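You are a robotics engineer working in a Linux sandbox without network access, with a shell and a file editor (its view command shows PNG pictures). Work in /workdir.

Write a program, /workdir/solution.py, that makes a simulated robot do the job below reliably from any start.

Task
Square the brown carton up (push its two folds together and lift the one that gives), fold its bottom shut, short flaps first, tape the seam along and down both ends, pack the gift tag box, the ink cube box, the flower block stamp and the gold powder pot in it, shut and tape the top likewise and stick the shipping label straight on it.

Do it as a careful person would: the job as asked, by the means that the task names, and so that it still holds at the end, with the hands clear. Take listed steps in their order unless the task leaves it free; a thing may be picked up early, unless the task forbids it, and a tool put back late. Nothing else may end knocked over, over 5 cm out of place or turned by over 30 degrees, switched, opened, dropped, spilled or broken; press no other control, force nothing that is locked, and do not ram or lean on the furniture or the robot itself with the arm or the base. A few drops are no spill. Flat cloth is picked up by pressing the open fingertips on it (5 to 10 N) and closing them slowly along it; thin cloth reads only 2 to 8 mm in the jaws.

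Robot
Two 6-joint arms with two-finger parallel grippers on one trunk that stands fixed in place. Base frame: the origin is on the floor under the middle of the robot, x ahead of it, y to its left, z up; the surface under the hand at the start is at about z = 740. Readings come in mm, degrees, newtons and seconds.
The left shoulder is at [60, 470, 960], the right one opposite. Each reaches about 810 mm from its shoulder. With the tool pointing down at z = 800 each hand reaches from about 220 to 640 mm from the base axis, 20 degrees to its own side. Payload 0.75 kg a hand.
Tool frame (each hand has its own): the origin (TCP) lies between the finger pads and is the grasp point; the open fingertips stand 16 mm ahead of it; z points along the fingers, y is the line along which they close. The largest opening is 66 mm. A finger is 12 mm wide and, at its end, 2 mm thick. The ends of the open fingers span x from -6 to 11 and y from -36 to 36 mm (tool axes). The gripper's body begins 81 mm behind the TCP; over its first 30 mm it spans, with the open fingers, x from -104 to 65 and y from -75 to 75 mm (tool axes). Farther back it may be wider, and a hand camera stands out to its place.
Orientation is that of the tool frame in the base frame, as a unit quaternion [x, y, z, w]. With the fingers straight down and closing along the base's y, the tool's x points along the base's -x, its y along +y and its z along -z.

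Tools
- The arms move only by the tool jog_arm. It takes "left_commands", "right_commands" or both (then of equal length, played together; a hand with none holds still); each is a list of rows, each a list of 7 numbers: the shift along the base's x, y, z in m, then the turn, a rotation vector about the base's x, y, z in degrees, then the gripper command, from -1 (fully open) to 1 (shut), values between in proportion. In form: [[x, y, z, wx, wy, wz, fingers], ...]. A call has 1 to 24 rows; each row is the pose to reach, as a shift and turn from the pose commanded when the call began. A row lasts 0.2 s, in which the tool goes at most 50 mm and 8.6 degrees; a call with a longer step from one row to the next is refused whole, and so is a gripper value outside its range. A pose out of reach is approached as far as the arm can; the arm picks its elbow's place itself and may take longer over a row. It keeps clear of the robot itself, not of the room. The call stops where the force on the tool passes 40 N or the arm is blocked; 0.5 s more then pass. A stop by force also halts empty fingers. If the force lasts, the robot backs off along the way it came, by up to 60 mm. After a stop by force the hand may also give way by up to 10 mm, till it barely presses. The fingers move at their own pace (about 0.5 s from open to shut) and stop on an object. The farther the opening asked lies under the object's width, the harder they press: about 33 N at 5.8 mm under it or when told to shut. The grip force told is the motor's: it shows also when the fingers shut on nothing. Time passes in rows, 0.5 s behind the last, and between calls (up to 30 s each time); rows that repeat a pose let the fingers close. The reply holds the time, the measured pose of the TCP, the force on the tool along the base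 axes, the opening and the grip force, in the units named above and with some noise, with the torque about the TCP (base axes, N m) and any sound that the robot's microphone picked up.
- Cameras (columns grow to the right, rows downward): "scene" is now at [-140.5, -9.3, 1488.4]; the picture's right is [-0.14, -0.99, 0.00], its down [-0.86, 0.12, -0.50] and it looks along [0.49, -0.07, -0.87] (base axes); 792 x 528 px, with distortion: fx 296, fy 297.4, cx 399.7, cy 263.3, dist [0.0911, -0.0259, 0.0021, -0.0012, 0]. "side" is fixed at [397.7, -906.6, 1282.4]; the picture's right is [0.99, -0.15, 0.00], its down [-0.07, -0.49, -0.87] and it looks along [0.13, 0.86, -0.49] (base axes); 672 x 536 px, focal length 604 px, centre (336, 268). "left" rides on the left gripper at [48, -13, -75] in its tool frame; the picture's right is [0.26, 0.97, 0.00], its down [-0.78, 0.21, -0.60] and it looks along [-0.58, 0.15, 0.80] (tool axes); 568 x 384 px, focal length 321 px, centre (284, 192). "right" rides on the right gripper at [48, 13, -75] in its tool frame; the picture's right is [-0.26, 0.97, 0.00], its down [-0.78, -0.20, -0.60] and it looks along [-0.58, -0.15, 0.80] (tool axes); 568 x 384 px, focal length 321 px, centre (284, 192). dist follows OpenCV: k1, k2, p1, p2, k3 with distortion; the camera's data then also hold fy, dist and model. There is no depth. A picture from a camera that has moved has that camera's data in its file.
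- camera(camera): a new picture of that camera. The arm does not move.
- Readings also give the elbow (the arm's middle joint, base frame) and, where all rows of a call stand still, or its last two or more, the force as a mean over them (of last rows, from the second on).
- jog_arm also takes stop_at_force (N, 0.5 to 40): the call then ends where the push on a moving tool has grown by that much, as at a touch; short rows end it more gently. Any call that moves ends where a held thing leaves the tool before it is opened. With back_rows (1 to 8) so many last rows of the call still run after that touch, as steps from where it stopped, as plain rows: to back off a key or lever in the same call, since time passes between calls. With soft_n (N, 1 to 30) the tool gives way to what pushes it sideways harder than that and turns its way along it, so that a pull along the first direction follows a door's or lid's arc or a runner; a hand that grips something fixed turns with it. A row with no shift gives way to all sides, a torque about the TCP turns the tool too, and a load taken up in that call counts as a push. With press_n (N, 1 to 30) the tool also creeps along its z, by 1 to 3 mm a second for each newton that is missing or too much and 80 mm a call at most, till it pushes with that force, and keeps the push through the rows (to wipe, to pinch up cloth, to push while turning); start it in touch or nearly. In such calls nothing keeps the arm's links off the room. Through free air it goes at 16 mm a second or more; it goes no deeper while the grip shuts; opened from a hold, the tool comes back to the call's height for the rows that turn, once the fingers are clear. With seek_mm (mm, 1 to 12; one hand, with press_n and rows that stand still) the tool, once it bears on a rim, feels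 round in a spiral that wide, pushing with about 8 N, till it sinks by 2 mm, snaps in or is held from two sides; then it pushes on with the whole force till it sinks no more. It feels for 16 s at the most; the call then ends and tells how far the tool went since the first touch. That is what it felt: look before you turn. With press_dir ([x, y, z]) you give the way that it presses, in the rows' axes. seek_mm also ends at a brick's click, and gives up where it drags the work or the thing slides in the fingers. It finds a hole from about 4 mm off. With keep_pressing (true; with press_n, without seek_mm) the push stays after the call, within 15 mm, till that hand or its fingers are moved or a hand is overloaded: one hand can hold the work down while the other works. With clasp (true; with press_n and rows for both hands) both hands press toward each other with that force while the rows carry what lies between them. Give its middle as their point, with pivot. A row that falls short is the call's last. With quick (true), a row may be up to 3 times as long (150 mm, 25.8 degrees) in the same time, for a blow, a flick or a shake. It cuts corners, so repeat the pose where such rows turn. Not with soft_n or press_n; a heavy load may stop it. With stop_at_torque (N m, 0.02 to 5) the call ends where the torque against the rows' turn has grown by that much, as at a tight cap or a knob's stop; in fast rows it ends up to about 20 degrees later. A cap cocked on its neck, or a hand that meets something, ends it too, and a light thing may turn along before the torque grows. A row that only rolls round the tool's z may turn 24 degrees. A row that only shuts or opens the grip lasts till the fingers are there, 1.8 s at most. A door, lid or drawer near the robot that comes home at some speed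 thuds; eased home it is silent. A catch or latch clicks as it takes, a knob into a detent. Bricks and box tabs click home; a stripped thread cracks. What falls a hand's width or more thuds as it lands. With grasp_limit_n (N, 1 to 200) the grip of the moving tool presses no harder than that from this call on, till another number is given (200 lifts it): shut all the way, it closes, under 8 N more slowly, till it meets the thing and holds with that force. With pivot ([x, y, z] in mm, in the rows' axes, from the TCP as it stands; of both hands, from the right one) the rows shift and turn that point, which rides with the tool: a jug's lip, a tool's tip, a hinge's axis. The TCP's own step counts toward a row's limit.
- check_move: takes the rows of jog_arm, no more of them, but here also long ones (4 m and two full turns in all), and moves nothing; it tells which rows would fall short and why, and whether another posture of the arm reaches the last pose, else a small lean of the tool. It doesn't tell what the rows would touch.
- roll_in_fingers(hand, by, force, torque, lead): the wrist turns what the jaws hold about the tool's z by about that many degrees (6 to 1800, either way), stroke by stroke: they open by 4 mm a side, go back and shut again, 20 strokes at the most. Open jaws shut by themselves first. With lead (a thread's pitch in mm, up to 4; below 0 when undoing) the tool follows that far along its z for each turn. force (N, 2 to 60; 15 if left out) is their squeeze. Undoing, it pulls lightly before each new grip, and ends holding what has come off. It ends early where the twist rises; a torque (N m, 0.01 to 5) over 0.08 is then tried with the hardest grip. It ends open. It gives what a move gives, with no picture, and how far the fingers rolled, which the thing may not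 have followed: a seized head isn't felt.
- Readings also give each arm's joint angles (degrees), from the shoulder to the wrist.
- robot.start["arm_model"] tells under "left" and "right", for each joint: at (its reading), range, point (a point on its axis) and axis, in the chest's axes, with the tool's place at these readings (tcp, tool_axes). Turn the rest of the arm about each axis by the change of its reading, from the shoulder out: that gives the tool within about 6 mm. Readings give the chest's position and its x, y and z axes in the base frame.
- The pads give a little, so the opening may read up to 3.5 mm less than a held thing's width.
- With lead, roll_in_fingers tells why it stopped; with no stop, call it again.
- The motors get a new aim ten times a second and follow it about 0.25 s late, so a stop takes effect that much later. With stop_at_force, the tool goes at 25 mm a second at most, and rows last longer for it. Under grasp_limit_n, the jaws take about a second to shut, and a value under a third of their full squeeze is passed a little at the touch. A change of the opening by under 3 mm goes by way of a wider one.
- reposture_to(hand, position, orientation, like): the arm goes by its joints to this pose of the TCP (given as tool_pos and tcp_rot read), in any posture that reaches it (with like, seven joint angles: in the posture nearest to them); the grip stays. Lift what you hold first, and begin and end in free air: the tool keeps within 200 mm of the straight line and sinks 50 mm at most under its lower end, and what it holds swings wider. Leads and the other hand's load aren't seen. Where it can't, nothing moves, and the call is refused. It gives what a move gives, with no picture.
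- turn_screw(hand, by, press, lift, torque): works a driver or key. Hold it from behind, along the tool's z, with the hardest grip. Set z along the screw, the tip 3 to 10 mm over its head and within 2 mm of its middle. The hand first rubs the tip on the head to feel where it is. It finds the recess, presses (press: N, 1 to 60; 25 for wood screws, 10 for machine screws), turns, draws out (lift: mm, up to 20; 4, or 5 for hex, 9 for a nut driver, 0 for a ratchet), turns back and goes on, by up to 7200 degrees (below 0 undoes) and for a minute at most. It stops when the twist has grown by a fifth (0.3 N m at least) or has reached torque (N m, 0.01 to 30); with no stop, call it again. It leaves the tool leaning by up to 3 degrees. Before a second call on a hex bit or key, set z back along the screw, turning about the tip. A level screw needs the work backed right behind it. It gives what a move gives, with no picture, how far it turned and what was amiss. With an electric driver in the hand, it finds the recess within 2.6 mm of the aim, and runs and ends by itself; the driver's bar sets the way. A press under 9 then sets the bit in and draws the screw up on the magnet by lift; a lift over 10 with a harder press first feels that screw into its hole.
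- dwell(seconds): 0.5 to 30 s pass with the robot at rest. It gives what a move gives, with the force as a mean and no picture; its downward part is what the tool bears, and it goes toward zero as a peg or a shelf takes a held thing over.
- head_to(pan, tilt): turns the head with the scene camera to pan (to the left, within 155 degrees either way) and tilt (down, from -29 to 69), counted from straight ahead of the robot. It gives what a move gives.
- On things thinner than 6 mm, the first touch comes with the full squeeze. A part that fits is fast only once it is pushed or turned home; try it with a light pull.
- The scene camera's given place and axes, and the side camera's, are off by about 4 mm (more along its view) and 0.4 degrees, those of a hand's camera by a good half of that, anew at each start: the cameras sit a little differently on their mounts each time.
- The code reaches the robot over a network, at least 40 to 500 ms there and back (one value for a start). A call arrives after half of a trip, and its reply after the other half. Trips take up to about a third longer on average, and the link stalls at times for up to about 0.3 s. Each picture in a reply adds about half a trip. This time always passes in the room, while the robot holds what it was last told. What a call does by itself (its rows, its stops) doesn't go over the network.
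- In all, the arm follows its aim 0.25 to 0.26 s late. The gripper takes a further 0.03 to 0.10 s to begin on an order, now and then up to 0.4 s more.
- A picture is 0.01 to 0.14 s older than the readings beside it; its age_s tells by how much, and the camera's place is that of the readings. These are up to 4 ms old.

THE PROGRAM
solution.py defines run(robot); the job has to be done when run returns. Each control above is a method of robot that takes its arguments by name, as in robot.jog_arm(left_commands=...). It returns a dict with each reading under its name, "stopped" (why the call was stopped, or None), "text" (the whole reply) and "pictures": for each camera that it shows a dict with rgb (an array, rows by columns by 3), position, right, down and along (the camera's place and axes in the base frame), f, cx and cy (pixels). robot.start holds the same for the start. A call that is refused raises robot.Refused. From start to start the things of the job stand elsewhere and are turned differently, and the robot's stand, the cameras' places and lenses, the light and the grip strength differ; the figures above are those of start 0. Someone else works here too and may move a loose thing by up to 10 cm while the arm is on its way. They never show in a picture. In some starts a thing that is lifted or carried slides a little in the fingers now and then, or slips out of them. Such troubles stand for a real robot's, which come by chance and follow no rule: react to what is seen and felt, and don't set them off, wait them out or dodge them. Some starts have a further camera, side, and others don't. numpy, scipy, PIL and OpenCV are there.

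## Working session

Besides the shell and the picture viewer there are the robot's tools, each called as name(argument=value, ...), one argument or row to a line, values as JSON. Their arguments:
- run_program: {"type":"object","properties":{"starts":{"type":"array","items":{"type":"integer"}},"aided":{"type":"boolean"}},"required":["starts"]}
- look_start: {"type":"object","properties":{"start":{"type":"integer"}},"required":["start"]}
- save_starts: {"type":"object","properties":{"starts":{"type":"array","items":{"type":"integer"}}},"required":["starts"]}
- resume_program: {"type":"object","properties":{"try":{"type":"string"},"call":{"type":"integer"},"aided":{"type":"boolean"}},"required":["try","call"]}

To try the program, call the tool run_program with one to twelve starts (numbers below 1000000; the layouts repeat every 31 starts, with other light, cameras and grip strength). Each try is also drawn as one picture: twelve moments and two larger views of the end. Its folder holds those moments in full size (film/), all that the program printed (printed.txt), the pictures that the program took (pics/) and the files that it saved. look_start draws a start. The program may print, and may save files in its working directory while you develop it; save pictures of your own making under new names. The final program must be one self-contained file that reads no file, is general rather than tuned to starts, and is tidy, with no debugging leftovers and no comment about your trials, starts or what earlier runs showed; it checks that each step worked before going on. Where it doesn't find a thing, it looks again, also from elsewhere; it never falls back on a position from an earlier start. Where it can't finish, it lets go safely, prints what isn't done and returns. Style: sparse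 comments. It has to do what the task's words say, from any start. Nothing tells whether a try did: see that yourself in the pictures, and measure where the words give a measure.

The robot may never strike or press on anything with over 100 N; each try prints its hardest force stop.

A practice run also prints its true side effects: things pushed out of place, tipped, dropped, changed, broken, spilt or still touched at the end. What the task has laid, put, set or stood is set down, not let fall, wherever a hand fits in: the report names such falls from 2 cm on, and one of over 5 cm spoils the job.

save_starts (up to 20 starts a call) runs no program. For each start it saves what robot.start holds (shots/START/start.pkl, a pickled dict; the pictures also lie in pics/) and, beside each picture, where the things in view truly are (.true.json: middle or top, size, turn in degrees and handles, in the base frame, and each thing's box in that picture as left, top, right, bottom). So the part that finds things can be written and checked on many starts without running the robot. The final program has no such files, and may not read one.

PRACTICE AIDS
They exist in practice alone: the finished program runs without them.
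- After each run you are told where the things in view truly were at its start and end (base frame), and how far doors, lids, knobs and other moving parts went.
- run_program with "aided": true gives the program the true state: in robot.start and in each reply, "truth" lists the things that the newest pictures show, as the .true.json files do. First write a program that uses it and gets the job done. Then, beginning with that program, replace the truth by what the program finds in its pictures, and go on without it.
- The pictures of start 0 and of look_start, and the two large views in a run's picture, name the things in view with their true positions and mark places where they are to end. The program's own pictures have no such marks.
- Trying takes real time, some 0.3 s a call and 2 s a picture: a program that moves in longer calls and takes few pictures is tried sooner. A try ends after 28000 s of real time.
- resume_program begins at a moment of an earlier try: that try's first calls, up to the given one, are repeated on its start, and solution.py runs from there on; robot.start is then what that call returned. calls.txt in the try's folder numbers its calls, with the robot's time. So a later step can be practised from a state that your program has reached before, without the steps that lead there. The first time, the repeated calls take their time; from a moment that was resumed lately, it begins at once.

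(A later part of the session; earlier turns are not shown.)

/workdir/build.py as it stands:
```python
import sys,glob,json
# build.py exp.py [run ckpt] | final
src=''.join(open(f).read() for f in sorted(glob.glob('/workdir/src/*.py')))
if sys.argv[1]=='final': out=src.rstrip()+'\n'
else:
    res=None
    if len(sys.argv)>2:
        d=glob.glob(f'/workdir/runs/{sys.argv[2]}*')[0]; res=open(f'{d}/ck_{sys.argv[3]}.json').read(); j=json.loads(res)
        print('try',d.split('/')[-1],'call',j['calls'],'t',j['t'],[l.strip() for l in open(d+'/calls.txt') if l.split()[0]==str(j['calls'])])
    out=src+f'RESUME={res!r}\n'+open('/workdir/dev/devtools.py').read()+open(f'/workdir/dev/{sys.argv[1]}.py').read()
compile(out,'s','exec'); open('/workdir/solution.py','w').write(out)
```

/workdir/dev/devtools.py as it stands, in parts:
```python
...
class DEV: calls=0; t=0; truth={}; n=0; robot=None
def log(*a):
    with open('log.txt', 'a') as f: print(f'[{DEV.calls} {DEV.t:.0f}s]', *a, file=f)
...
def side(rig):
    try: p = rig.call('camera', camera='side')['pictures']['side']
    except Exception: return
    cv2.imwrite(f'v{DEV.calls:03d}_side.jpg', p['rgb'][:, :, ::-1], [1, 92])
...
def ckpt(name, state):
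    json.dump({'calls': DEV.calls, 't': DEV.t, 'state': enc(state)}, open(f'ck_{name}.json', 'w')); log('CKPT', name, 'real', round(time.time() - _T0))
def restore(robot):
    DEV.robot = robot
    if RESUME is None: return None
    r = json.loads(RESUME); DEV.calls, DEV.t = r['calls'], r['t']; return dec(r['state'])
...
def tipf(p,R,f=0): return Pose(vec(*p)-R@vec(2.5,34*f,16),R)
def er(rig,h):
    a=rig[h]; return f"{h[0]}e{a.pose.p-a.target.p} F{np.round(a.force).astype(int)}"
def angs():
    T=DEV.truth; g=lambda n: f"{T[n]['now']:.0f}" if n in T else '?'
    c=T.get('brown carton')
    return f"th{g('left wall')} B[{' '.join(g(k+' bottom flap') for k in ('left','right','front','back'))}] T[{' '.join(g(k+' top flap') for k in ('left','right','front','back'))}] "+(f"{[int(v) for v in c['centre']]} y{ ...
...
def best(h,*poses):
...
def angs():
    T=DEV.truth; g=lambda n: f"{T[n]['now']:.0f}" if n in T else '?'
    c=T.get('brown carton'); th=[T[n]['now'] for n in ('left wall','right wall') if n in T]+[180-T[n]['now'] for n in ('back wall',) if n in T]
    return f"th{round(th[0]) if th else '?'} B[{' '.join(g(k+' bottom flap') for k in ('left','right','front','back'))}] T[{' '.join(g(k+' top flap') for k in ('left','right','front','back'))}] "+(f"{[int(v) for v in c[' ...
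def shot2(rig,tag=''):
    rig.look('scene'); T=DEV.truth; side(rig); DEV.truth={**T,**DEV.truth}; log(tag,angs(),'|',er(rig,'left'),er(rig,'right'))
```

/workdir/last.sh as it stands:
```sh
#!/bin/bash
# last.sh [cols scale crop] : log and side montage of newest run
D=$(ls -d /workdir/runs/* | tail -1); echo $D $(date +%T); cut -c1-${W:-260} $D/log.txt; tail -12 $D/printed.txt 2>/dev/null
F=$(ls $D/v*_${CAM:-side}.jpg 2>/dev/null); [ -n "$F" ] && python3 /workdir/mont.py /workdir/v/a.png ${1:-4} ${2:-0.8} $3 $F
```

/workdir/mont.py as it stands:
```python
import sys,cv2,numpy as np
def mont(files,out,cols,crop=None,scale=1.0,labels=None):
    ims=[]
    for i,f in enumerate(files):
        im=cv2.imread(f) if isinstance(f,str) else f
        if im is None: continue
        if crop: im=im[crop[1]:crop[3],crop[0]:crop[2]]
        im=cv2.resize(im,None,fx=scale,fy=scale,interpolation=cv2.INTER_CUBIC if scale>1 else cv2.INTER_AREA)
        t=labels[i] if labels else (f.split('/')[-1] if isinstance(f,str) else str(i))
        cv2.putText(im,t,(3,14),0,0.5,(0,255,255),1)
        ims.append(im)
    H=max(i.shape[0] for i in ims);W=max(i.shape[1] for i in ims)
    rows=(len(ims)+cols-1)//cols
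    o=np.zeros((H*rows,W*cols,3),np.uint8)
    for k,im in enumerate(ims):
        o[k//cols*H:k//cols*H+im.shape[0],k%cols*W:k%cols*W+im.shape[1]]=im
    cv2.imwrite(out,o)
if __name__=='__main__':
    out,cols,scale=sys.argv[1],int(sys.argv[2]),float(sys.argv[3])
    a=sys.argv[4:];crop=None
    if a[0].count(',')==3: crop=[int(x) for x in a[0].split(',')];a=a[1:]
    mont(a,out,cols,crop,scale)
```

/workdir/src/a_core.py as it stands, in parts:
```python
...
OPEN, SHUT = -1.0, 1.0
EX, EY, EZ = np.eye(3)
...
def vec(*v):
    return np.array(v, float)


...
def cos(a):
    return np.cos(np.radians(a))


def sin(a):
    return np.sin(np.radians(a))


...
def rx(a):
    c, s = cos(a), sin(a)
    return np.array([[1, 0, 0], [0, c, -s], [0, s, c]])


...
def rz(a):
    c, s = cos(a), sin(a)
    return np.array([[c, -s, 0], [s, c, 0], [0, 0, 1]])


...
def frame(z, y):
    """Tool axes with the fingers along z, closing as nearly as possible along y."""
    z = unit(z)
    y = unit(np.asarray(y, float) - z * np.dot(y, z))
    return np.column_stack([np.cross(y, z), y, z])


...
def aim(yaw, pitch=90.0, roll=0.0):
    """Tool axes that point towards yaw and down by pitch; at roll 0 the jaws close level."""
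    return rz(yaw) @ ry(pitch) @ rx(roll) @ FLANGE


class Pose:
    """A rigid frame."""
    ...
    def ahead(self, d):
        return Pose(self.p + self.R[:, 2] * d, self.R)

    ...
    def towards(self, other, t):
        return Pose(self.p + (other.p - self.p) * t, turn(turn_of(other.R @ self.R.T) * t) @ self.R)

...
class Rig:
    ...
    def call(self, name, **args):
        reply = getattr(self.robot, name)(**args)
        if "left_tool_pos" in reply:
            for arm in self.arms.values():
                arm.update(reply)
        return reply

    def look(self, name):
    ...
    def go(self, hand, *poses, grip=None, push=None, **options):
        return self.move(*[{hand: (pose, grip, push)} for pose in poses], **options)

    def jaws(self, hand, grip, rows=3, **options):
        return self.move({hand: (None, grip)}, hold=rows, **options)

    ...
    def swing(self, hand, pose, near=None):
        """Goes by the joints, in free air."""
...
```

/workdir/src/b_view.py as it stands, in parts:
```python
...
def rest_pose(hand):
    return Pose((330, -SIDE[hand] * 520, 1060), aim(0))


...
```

resume_program(
  try="029_start1",
  call=66,
  aided=true,
)

```text
start 1: the program ran to its end; ended at 130 s after 26 calls; force stops 0; side effects: wc carton right is still touched; wc carton back is still touched; picture: runs/030_start1/film.png
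truly, at the start (base frame, mm): brown carton middle [486.0, 75.0, 742.0], turned -84.0 degrees; gift tag box middle [414.0, 386.0, 763.0], turned 177.0 degrees; brown carton inside top [446.0, 71.0, 818.0], turned -84.0 degrees; ink cube box middle [417.0, 456.0, 761.0], turned 177.0 degrees; flower block stamp middle [410.0, 312.0, 761.0], turned 177.0 degrees; gold powder pot middle [407.0, 240.0, 768.0], turned 177.0 degrees; shipping label middle [450.0, -440.0, 815.0], turned -112.0 degrees; brown carton back bottom flap middle [417.0, -82.0, 751.0], turned to 0.0 degrees (shut 90.0, open 0.0); brown carton right bottom flap middle [424.0, -112.0, 744.0], turned to -0.0 degrees (shut 90.0, open 0.0); brown carton front bottom flap middle [402.0, 67.0, 742.0], turned to 0.0 degrees (shut 90.0, open 0.0); brown carton left bottom flap middle [403.0, 97.0, 748.0], turned to 0.0 degrees (shut 90.0, open 0.0); brown carton back wall middle [500.0, -74.0, 751.0], turned to 178.0 degrees (shut 90.0, open 0.0); brown carton right wall middle [503.0, -104.0, 744.0], turned to 2.0 degrees (shut 90.0, open 0.0); brown carton left wall middle [483.0, 105.0, 748.0], turned to 2.0 degrees (shut 90.0, open 0.0); brown carton back top flap middle [584.0, -66.0, 751.0], turned to 0.0 degrees (shut 90.0, open 0.0); order board middle [412.0, 348.0, 744.0], turned 177.0 degrees
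truly, at the end (base frame, mm): brown carton middle [488.0, 81.0, 742.0], turned -83.0 degrees; gift tag box middle [414.0, 386.0, 763.0], turned 177.0 degrees; brown carton inside top [449.0, 76.0, 818.0], turned -83.0 degrees; ink cube box middle [417.0, 456.0, 761.0], turned 177.0 degrees; flower block stamp middle [410.0, 312.0, 761.0], turned 177.0 degrees; gold powder pot middle [407.0, 240.0, 768.0], turned 177.0 degrees; shipping label middle [450.0, -440.0, 815.0], turned -112.0 degrees; brown carton left bottom flap middle [415.0, 152.0, 820.0], turned to 52.6 degrees (shut 90.0, open 0.0); brown carton right wall middle [500.0, -23.0, 819.0], turned to 92.1 degrees (shut 90.0, open 0.0); brown carton back wall middle [487.0, 86.0, 895.0], turned to 87.9 degrees (shut 90.0, open 0.0); brown carton right bottom flap middle [421.0, -33.0, 818.0], turned to -1.3 degrees (shut 90.0, open 0.0); brown carton back bottom flap middle [404.0, 77.0, 895.0], turned to 0.5 degrees (shut 90.0, open 0.0); brown carton right top flap middle [579.0, -13.0, 819.0], turned to -0.0 degrees (shut 90.0, open 0.0); brown carton left wall middle [476.0, 190.0, 819.0], turned to 92.1 degrees (shut 90.0, open 0.0); brown carton back top flap middle [571.0, 96.0, 895.0], turned to 0.0 degrees (shut 90.0, open 0.0); brown carton front bottom flap middle [405.0, 71.0, 742.0], turned to 0.1 degrees (shut 90.0, open 0.0)
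truly, parts that move: brown carton back bottom flap turns from 90 (shut) to 0 (open) degrees: 0 at the start, -0.4 to 0.9 on the way, 0.5 at the end; brown carton right bottom flap turns from 90 (shut) to 0 (open) degrees: -0 at the start, -1.4 to 1.2 on the way, -1.3 at the end; brown carton front bottom flap turns from 90 (shut) to 0 (open) degrees: 0 at the start, -0.1 to 0.7 on the way, 0.1 at the end; brown carton left bottom flap turns from 90 (shut) to 0 (open) degrees: 0 at the start, 0 to 100.9 on the way, 52.6 at the end; brown carton back wall turns from 90 (shut) to 0 (open) degrees: 178 at the start, 87.8 to 178 on the way, 87.9 at the end; brown carton right wall turns from 90 (shut) to 0 (open) degrees: 2 at the start, 2 to 92.3 on the way, 92.1 at the end; brown carton left wall turns from 90 (shut) to 0 (open) degrees: 2 at the start, 2 to 92.2 on the way, 92.1 at the end; brown carton back top flap turns from 90 (shut) to 0 (open) degrees: 0 at the start, 0 to 0 on the way, 0 at the end
```

```bash
cd /workdir; ./last.sh 4 0.7 0,20,520,440
```

```text
/workdir/runs/030_start1 18:21:26
[67 102s] best left 25 [ 17.  -13.4 152.6 -67.8 -39.9  41.9]
[71 108s]  th92 B[0 -1 ? 1] T[? -0 ? 0] [488, 81, 742] y-83 t0 | le[ 1.7 -1.2  1. ] F[-4  2  5] re[-2.1  4.9  8.5] F[ 2 -1 17]
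[71 108s] CKPT ready real 41
[74 110s]  th92 B[14 -1 0 1] T[0 -0 ? 0] [488, 81, 742] y-83 t0 | le[3.2 5.5 1.1] F[-2  7  5] re[-2.1  4.8  8.5] F[ 0 -2 18]
[77 113s]  th92 B[44 -1 0 1] T[0 -0 ? 0] [488, 81, 742] y-83 t0 | le[ 2.2  2.7 -0.4] F[-5  7  6] re[-2.   4.6  8.4] F[ 1 -3 17]
[80 115s]  th92 B[66 -1 0 1] T[? -0 ? 0] [488, 81, 742] y-83 t0 | le[-0.8  2.8 -0.6] F[-4  6  6] re[-1.9  4.5  8.5] F[ 1 -2 16]
[83 117s]  th92 B[85 -1 0 1] T[? -0 ? 0] [488, 81, 742] y-83 t0 | le[-1.2  0.5 -0.3] F[-6  7  4] re[-1.9  4.5  8.5] F[ 1 -1 16]
[86 120s]  th92 B[101 -1 0 1] T[? -0 ? 0] [488, 81, 742] y-83 t0 | le[-1.7 -1.9 -0.4] F[-5  5  4] re[-1.9  4.5  8.5] F[ 2 -1 17]
[86 120s] CKPT in real 65
[89 122s]  th92 B[53 -1 0 0] T[? -0 ? 0] [488, 81, 742] y-83 t0 | le[0.1 3.2 0.7] F[ 3 -5 -6] re[-2.   4.7  8.5] F[ 1 -2 16]
[92 129s]  th92 B[53 -1 0 0] T[? -0 ? 0] [488, 81, 742] y-83 t0 | le[-0.2  3.5  2. ] F[ 2 -2 -4] re[-2.   4.7  8.5] F[ 1 -2 15]
```

View /workdir/v/a.png

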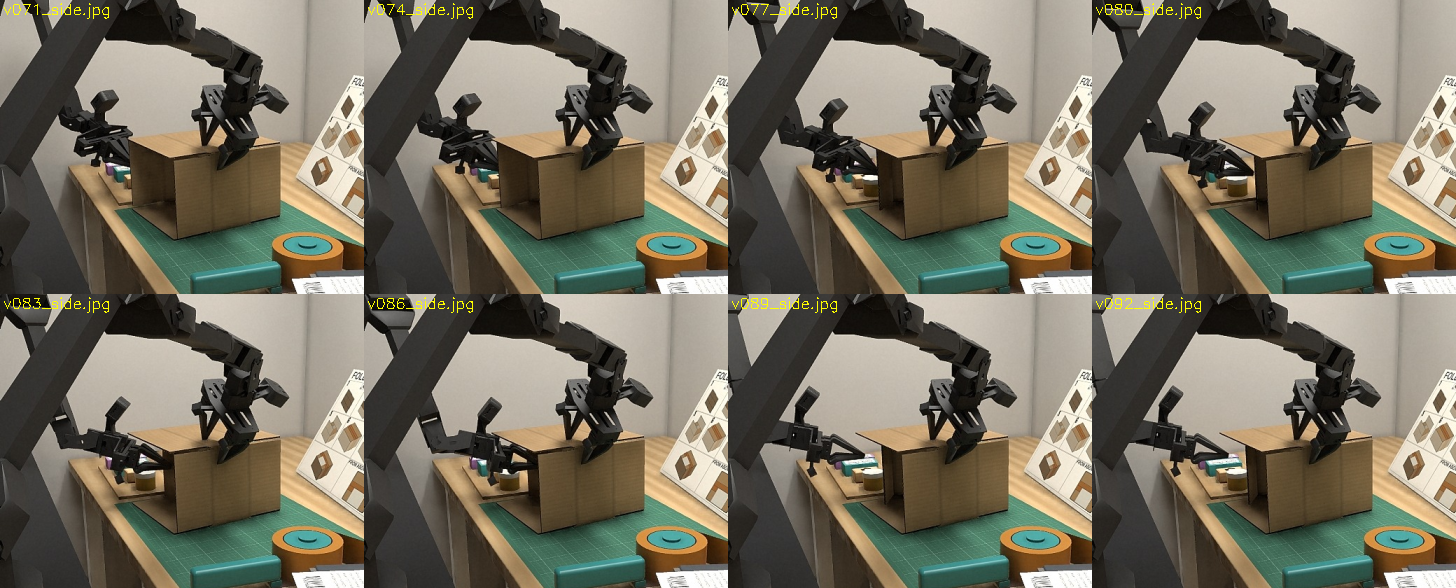

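```bash
cd /workdir; cat > dev/f9.py <<'E'
def run(robot):
    S=restore(robot); rig=S['rig']; F=Pose((488,81,740),rz(-83))
    h=vec(-105,-42,85)
    at=lambda a,r,yaw,p,d=3: F@tipf(h+vec(r*sin(a)-d*cos(a),-r*cos(a)-d*sin(a),0),aim(yaw,p,0))
    rig.go('left',at(118,58,78,12),speed=10); shot2(rig)
    R=rig['right'].target
    rig.go('right',R+EZ*14,speed=4); shot2(rig)
    rig.go('right',R+F.R@vec(20,0,25),R+F.R@vec(60,0,80),speed=8); shot2(rig)
    rig.go('left',at(118,58,78,12).ahead(-25),speed=5); shot2(rig)
    rig.go('left',at(118,58,78,12).ahead(-110),speed=15); shot2(rig)
    rig.call('dwell',seconds=20); shot2(rig)
    ckpt('lock',S)
E
python3 build.py f9 030 in
```

```text
try 030_start1 call 86 t 119.5 ['86 120.2 s camera']
```

resume_program(
  try="030_start1",
  call=86,
  aided=true,
)

```text
start 1: the program ran to its end; ended at 157 s after 18 calls; force stops 0; side effects: none; picture: runs/031_start1/film.png
truly, at the start (base frame, mm): brown carton middle [486.0, 75.0, 742.0], turned -84.0 degrees; gift tag box middle [414.0, 386.0, 763.0], turned 177.0 degrees; brown carton inside top [446.0, 71.0, 818.0], turned -84.0 degrees; ink cube box middle [417.0, 456.0, 761.0], turned 177.0 degrees; flower block stamp middle [410.0, 312.0, 761.0], turned 177.0 degrees; gold powder pot middle [407.0, 240.0, 768.0], turned 177.0 degrees; shipping label middle [450.0, -440.0, 815.0], turned -112.0 degrees; brown carton back bottom flap middle [417.0, -82.0, 751.0], turned to 0.0 degrees (shut 90.0, open 0.0); brown carton right bottom flap middle [424.0, -112.0, 744.0], turned to -0.0 degrees (shut 90.0, open 0.0); brown carton front bottom flap middle [402.0, 67.0, 742.0], turned to 0.0 degrees (shut 90.0, open 0.0); brown carton left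 bottom flap middle [403.0, 97.0, 748.0], turned to 0.0 degrees (shut 90.0, open 0.0); brown carton back wall middle [500.0, -74.0, 751.0], turned to 178.0 degrees (shut 90.0, open 0.0); brown carton right wall middle [503.0, -104.0, 744.0], turned to 2.0 degrees (shut 90.0, open 0.0); brown carton left wall middle [483.0, 105.0, 748.0], turned to 2.0 degrees (shut 90.0, open 0.0); brown carton back top flap middle [584.0, -66.0, 751.0], turned to 0.0 degrees (shut 90.0, open 0.0); order board middle [412.0, 348.0, 744.0], turned 177.0 degrees
truly, at the end (base frame, mm): brown carton middle [507.0, 85.0, 742.0], turned -97.0 degrees; gift tag box middle [414.0, 386.0, 763.0], turned 177.0 degrees; ink cube box middle [417.0, 456.0, 761.0], turned 177.0 degrees; flower block stamp middle [410.0, 312.0, 761.0], turned 177.0 degrees; gold powder pot middle [407.0, 240.0, 768.0], turned 177.0 degrees; shipping label middle [450.0, -440.0, 815.0], turned -112.0 degrees; brown carton back bottom flap middle [423.0, 88.0, 895.0], turned to 0.6 degrees (shut 90.0, open 0.0); brown carton left bottom flap middle [469.0, 155.0, 817.0], turned to 83.7 degrees (shut 90.0, open 0.0); brown carton front bottom flap middle [423.0, 94.0, 742.0], turned to 0.3 degrees (shut 90.0, open 0.0); brown carton right wall middle [494.0, -25.0, 819.0], turned to 87.4 degrees (shut 90.0, open 0.0); brown carton back wall middle [506.0, 78.0, 895.0], turned to 92.6 degrees (shut 90.0, open 0.0); brown carton right bottom flap middle [415.0, -16.0, 818.0], turned to -1.3 degrees (shut 90.0, open 0.0); brown carton right top flap middle [574.0, -34.0, 818.0], turned to -0.0 degrees (shut 90.0, open 0.0); brown carton back top flap middle [589.0, 69.0, 895.0], turned to 0.0 degrees (shut 90.0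, open 0.0); brown carton left wall middle [519.0, 188.0, 819.0], turned to 87.4 degrees (shut 90.0, open 0.0); order board middle [412.0, 348.0, 744.0], turned 177.0 degrees
truly, parts that move: brown carton back bottom flap turns from 90 (shut) to 0 (open) degrees: 0 at the start, 0 to 0.9 on the way, 0.6 at the end; brown carton right bottom flap turns from 90 (shut) to 0 (open) degrees: -0 at the start, -1.4 to -0 on the way, -1.3 at the end; brown carton front bottom flap turns from 90 (shut) to 0 (open) degrees: 0 at the start, 0 to 0.3 on the way, 0.3 at the end; brown carton left bottom flap turns from 90 (shut) to 0 (open) degrees: 0 at the start, 0 to 108.8 on the way, 83.7 at the end; brown carton back wall turns from 90 (shut) to 0 (open) degrees: 178 at the start, 87.8 to 178 on the way, 92.6 at the end; brown carton right wall turns from 90 (shut) to 0 (open) degrees: 2 at the start, 2 to 92.3 on the way, 87.4 at the end; brown carton left wall turns from 90 (shut) to 0 (open) degrees: 2 at the start, 2 to 92.3 on the way, 87.4 at the end; brown carton back top flap turns from 90 (shut) to 0 (open) degrees: 0 at the start, 0 to 0 on the way, 0 at the end
```

```bash
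cd /workdir; ./last.sh 3 0.7 0,20,520,440
```

```text
/workdir/runs/031_start1 18:23:28
[89 122s]  th92 B[109 -1 0 1] T[0 -0 ? 0] [488, 81, 742] y-83 t0 | le[-2.3 -3.6 -0.6] F[-4  3  4] re[-1.9  4.6  8.5] F[ 1 -1 17]
[92 124s]  th87 B[84 -1 0 1] T[0 -0 ? 0] [506, 85, 742] y-96 t0 | le[-0.5 -1.5 -0.4] F[-3  3  4] re[0.4 0.9 2.2] F[-1  0 -5]
[95 129s]  th87 B[84 -1 0 1] T[0 -0 ? 0] [507, 85, 742] y-97 t0 | le[-0.  -1.5 -0.2] F[-2  3  2] re[ 0.3 -0.8 -3.3] F[ 4  4 -4]
[98 131s]  th87 B[84 -1 0 1] T[0 -0 ? 0] [507, 85, 742] y-97 t0 | le[-1.   1.5  0.3] F[ 4 -5 -6] re[ 0.5 -1.1 -2. ] F[ 5  4 -3]
[101 134s]  th87 B[84 -1 0 1] T[? -0 ? 0] [507, 85, 742] y-97 t0 | le[0.  1.1 1.1] F[ 2 -4 -6] re[ 0.4 -1.2 -0.7] F[ 5  4 -2]
[104 156s]  th87 B[84 -1 0 1] T[? -0 ? 0] [507, 85, 742] y-97 t0 | le[-0.8  1.7  4.1] F[ 0 -2 -4] re[ 0.8 -2.1  5.6] F[ 5  2 -1]
[104 156s] CKPT lock real 75
```

View /workdir/v/a.png

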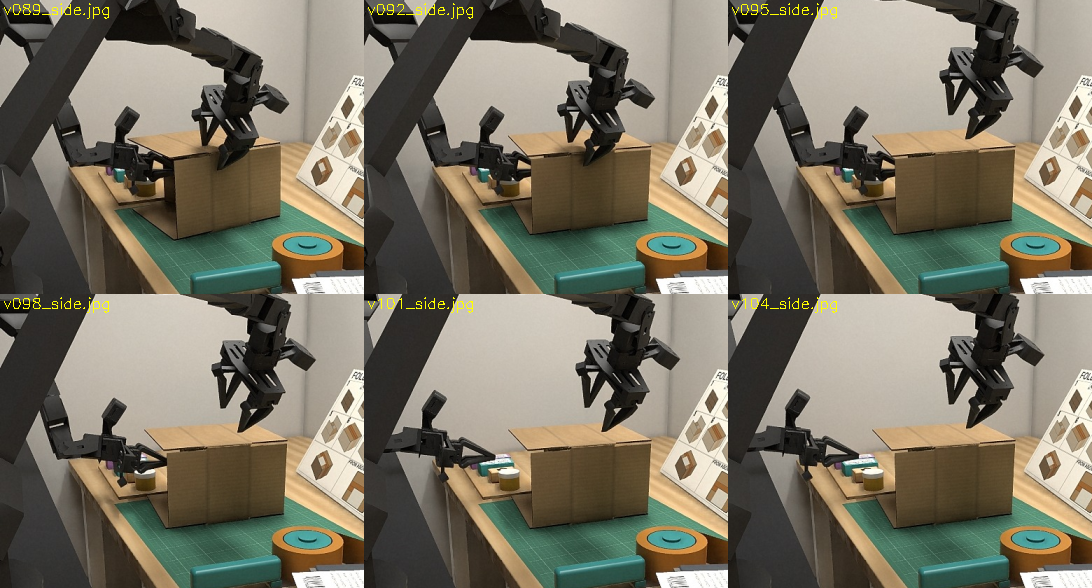

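```bash
cd /workdir; cat >> dev/devtools.py <<'E'
def truebox():
    """box frame from truth of the walls' flaps (Z towards the bottom)"""
    T=DEV.truth; P=[];Q=[]
    for n,q in (('brown carton',(0,-76.7,0)),('back wall',(0,76.7,0)),('left wall',(-106.7,0,0)),('right wall',(106.7,0,0))):
        if n in T: P.append(T[n]['centre']); Q.append(q)
    for e,s in (('bottom',1),('top',-1)):
        for n,q in (('front',(0,-75,46*s)),('back',(0,75,46*s)),('left',(-105,0,42*s)),('right',(105,0,42*s))):
            if f'{n} {e} flap' in T: P.append(T[f'{n} {e} flap']['pivot']); Q.append(q)
    P,Q=np.array(P,float),np.array(Q,float); u,_,v=np.linalg.svd((P-P.mean(0)).T@(Q-Q.mean(0))); R=u@np.diag([1,1,np.linalg.det(u@v)])@v
    return Pose(P.mean(0)-R@Q.mean(0),R)
def shot2(rig,tag=''):
    rig.look('scene'); T=DEV.truth; side(rig); DEV.truth={**T,**DEV.truth}; B=truebox()
    log(tag,angs().split('] [')[0],'box',B.p,f'y{B.yaw:.0f}',np.round(B.R[:,2],2).tolist(),'|',er(rig,'left'),er(rig,'right')); return B
E
cat > dev/f10.py <<'E'
def run(robot):
    S=restore(robot); rig=S['rig']
    rig.go('right',rig['right'].target+vec(0,-100,40)); rig.swing('right',rest_pose('right'))
    B=shot2(rig); B=Pose((*B.p[:2],818.5),rz(B.yaw)@rx(90))
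    B1=Pose((470,20,861),rz(-90))
    opts=[]
    for s in (1,-1):
        G=Pose((-5,76.7,108),frame((sin(45),0,-cos(45)),(0,s,0)))
        path=[B+EZ*25]+[Pose(B.p+(B1.p-B.p)*t+EZ*z,B.towards(B1,t).R) for t,z in ((.25,55),(.5,62),(.75,48),(1,22))]+[B1+EZ*2]
        P=[(B@G).ahead(-70),B@G]+[b@G for b in path]; q=best('left',*P); opts.append((np.abs(q-rig['left'].q).sum(),G,P,q))
    _,G,P,q=min(opts,key=lambda o:o[0])
    rig.go('left',rig['left'].target+vec(-20,30,70),grip=OPEN); rig.swing('left',P[0],q); rig.go('left',P[1],speed=15); rig.jaws('left',SHUT); shot2(rig)
    rig['left'].load=(0.1,vec(0,0,80))
    rig.go('left',P[2]); shot2(rig)
    rig.go('left',*P[3:5],speed=20); shot2(rig)
    rig.go('left',*P[5:7],speed=20); shot2(rig)
    rig.go('left',P[7],speed=6); shot2(rig); rig['left'].load=None
    rig.jaws('left',OPEN); shot2(rig)
    rig.go('left',P[7].ahead(-50),P[7].ahead(-50)+vec(-40,120,20)); shot2(rig)
    ckpt('up',S)
E
python3 build.py f10 031 lock
```

```text
try 031_start1 call 104 t 155.8 ['104 156.6 s camera']
```

resume_program(
  try="031_start1",
  call=104,
  aided=true,
)

```text
start 1: the program ran to its end; ended at 188 s after 28 calls; force stops 0; side effects: none; picture: runs/032_start1/film.png
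truly, at the start (base frame, mm): brown carton middle [486.0, 75.0, 742.0], turned -84.0 degrees; gift tag box middle [414.0, 386.0, 763.0], turned 177.0 degrees; brown carton inside top [446.0, 71.0, 818.0], turned -84.0 degrees; ink cube box middle [417.0, 456.0, 761.0], turned 177.0 degrees; flower block stamp middle [410.0, 312.0, 761.0], turned 177.0 degrees; gold powder pot middle [407.0, 240.0, 768.0], turned 177.0 degrees; shipping label middle [450.0, -440.0, 815.0], turned -112.0 degrees; brown carton back bottom flap middle [417.0, -82.0, 751.0], turned to 0.0 degrees (shut 90.0, open 0.0); brown carton right bottom flap middle [424.0, -112.0, 744.0], turned to -0.0 degrees (shut 90.0, open 0.0); brown carton front bottom flap middle [402.0, 67.0, 742.0], turned to 0.0 degrees (shut 90.0, open 0.0); brown carton left bottom flap middle [403.0, 97.0, 748.0], turned to 0.0 degrees (shut 90.0, open 0.0); brown carton back wall middle [500.0, -74.0, 751.0], turned to 178.0 degrees (shut 90.0, open 0.0); brown carton right wall middle [503.0, -104.0, 744.0], turned to 2.0 degrees (shut 90.0, open 0.0); brown carton left wall middle [483.0, 105.0, 748.0], turned to 2.0 degrees (shut 90.0, open 0.0); brown carton back top flap middle [584.0, -66.0, 751.0], turned to 0.0 degrees (shut 90.0, open 0.0); order board middle [412.0, 348.0, 744.0], turned 177.0 degrees
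truly, at the end (base frame, mm): brown carton middle [392.0, 24.0, 861.0], turned -90.0 degrees; gift tag box middle [414.0, 386.0, 763.0], turned 177.0 degrees; brown carton inside top [468.0, 24.0, 901.0], turned -90.0 degrees; ink cube box middle [417.0, 456.0, 761.0], turned 177.0 degrees; flower block stamp middle [410.0, 312.0, 761.0], turned 177.0 degrees; gold powder pot middle [407.0, 240.0, 768.0], turned 177.0 degrees; shipping label middle [450.0, -440.0, 815.0], turned -112.0 degrees; brown carton left bottom flap middle [467.0, 89.0, 908.0], turned to 83.0 degrees (shut 90.0, open 0.0); brown carton left wall middle [469.0, 127.0, 861.0], turned to 87.4 degrees (shut 90.0, open 0.0); brown carton back bottom flap middle [545.0, 17.0, 945.0], turned to -0.2 degrees (shut 90.0, open 0.0); brown carton front bottom flap middle [392.0, 24.0, 945.0], turned to 0.3 degrees (shut 90.0, open 0.0); brown carton back wall middle [545.0, 17.0, 861.0], turned to 92.6 degrees (shut 90.0, open 0.0); brown carton left top flap middle [469.0, 127.0, 782.0], turned to 0.0 degrees (shut 90.0, open 0.0); brown carton right bottom flap middle [468.0, -87.0, 941.0], turned to -1.3 degrees (shut 90.0, open 0.0); brown carton back top flap middle [545.0, 17.0, 778.0], turned to 0.0 degrees (shut 90.0, open 0.0); brown carton front top flap middle [392.0, 24.0, 778.0], turned to 0.3 degrees (shut 90.0, open 0.0)
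truly, parts that move: brown carton back bottom flap turns from 90 (shut) to 0 (open) degrees: 0 at the start, -1.6 to 1.3 on the way, -0.2 at the end; brown carton right bottom flap turns from 90 (shut) to 0 (open) degrees: -0 at the start, -1.3 to -0 on the way, -1.3 at the end; brown carton front bottom flap turns from 90 (shut) to 0 (open) degrees: 0 at the start, 0 to 0.3 on the way, 0.3 at the end; brown carton left bottom flap turns from 90 (shut) to 0 (open) degrees: 0 at the start, 0 to 108.8 on the way, 83 at the end; brown carton back wall turns from 90 (shut) to 0 (open) degrees: 178 at the start, 87.9 to 178 on the way, 92.6 at the end; brown carton right wall turns from 90 (shut) to 0 (open) degrees: 2 at the start, 2 to 92.1 on the way, 87.4 at the end; brown carton left wall turns from 90 (shut) to 0 (open) degrees: 2 at the start, 2 to 92.1 on the way, 87.4 at the end; brown carton back top flap turns from 90 (shut) to 0 (open) degrees: 0 at the start, 0 to 0 on the way, 0 at the end
```

```bash
cd /workdir; ./last.sh 4 0.7 0,0,560,440
```

```text
/workdir/runs/032_start1 18:29:24
[108 160s]  th87 B[84 -1 0 1] T[? ? ? 0 box [506.5  81.1 818.8] y-97 [-0.99, 0.12, -0.0] | le[-0.7  1.9  4.2] F[ 0 -1 -3] re[ 1.3  0.2 -0.9] F[7 0 2]
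[108 160s] best left 14 [ 42.8  29.2 143.8  -8.9 -83.1 -88.9]
[108 160s] best left 2 [ 42.8  29.2 143.8 171.1  83.1 -88.9]
[114 170s]  th87 B[84 -1 0 1] T[0 ? ? 0 box [506.5  81.4 818.6] y-97 [-0.99, 0.11, -0.0] | le[ 1.5 -1.5 -0.6] F[-2  2  6] re[-1.9 -0.7 -1.4] F[6 0 0]
[117 172s]  th87 B[84 -1 0 1] T[0 ? ? 0 box [502.2  79.  842.5] y-97 [-0.99, 0.13, 0.03] | le[-0.2 -2.8  0.6] F[ 3 -4 -9] re[-2.1 -0.6 -1.4] F[5 0 0]
[120 175s]  th87 B[83 -1 0 1] T[? -0 ? 0 box [485.7  48.1 899.2] y-95 [-0.7, 0.07, 0.71] | le[ 1.5 -1.3 -1.2] F[-7  4 -2] re[-2.3 -0.9 -1.2] F[4 0 0]
[123 179s]  th87 B[83 -1 0 -2] T[0 ? ? 0 box [466.   19.3 877.2] y-91 [-0.04, 0.01, 1.0] | le[-0.2  0.3 -0.2] F[-14  10  -4] re[-2.6 -0.9 -1. ] F[ 4 -1  0]
[126 181s]  th87 B[83 -1 0 -0] T[0 ? ? 0 box [467.5  21.  863.7] y-91 [-0.02, 0.01, 1.0] | le[1.7 1.6 4.4] F[ 17 -11   2] re[-2.7 -0.8 -0.9] F[ 3 -1  0]
[129 184s]  th87 B[83 -1 0 -0] T[0 ? ? 0 box [468.5  20.4 861.2] y-91 [-0.0, -0.0, 1.0] | le[1.5 1.7 4.5] F[ 7 -4 -2] re[-2.8 -1.  -0.7] F[3 0 0]
[132 187s]  th87 B[83 -1 0 -0] T[0 ? 0 0 box [468.1  20.6 861.3] y-91 [0.0, -0.0, 1.0] | le[-1.6  0.1  2.1] F[10 -4  1] re[-3.  -0.7 -0.3] F[ 4 -1  0]
[132 187s] CKPT up real 98
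```

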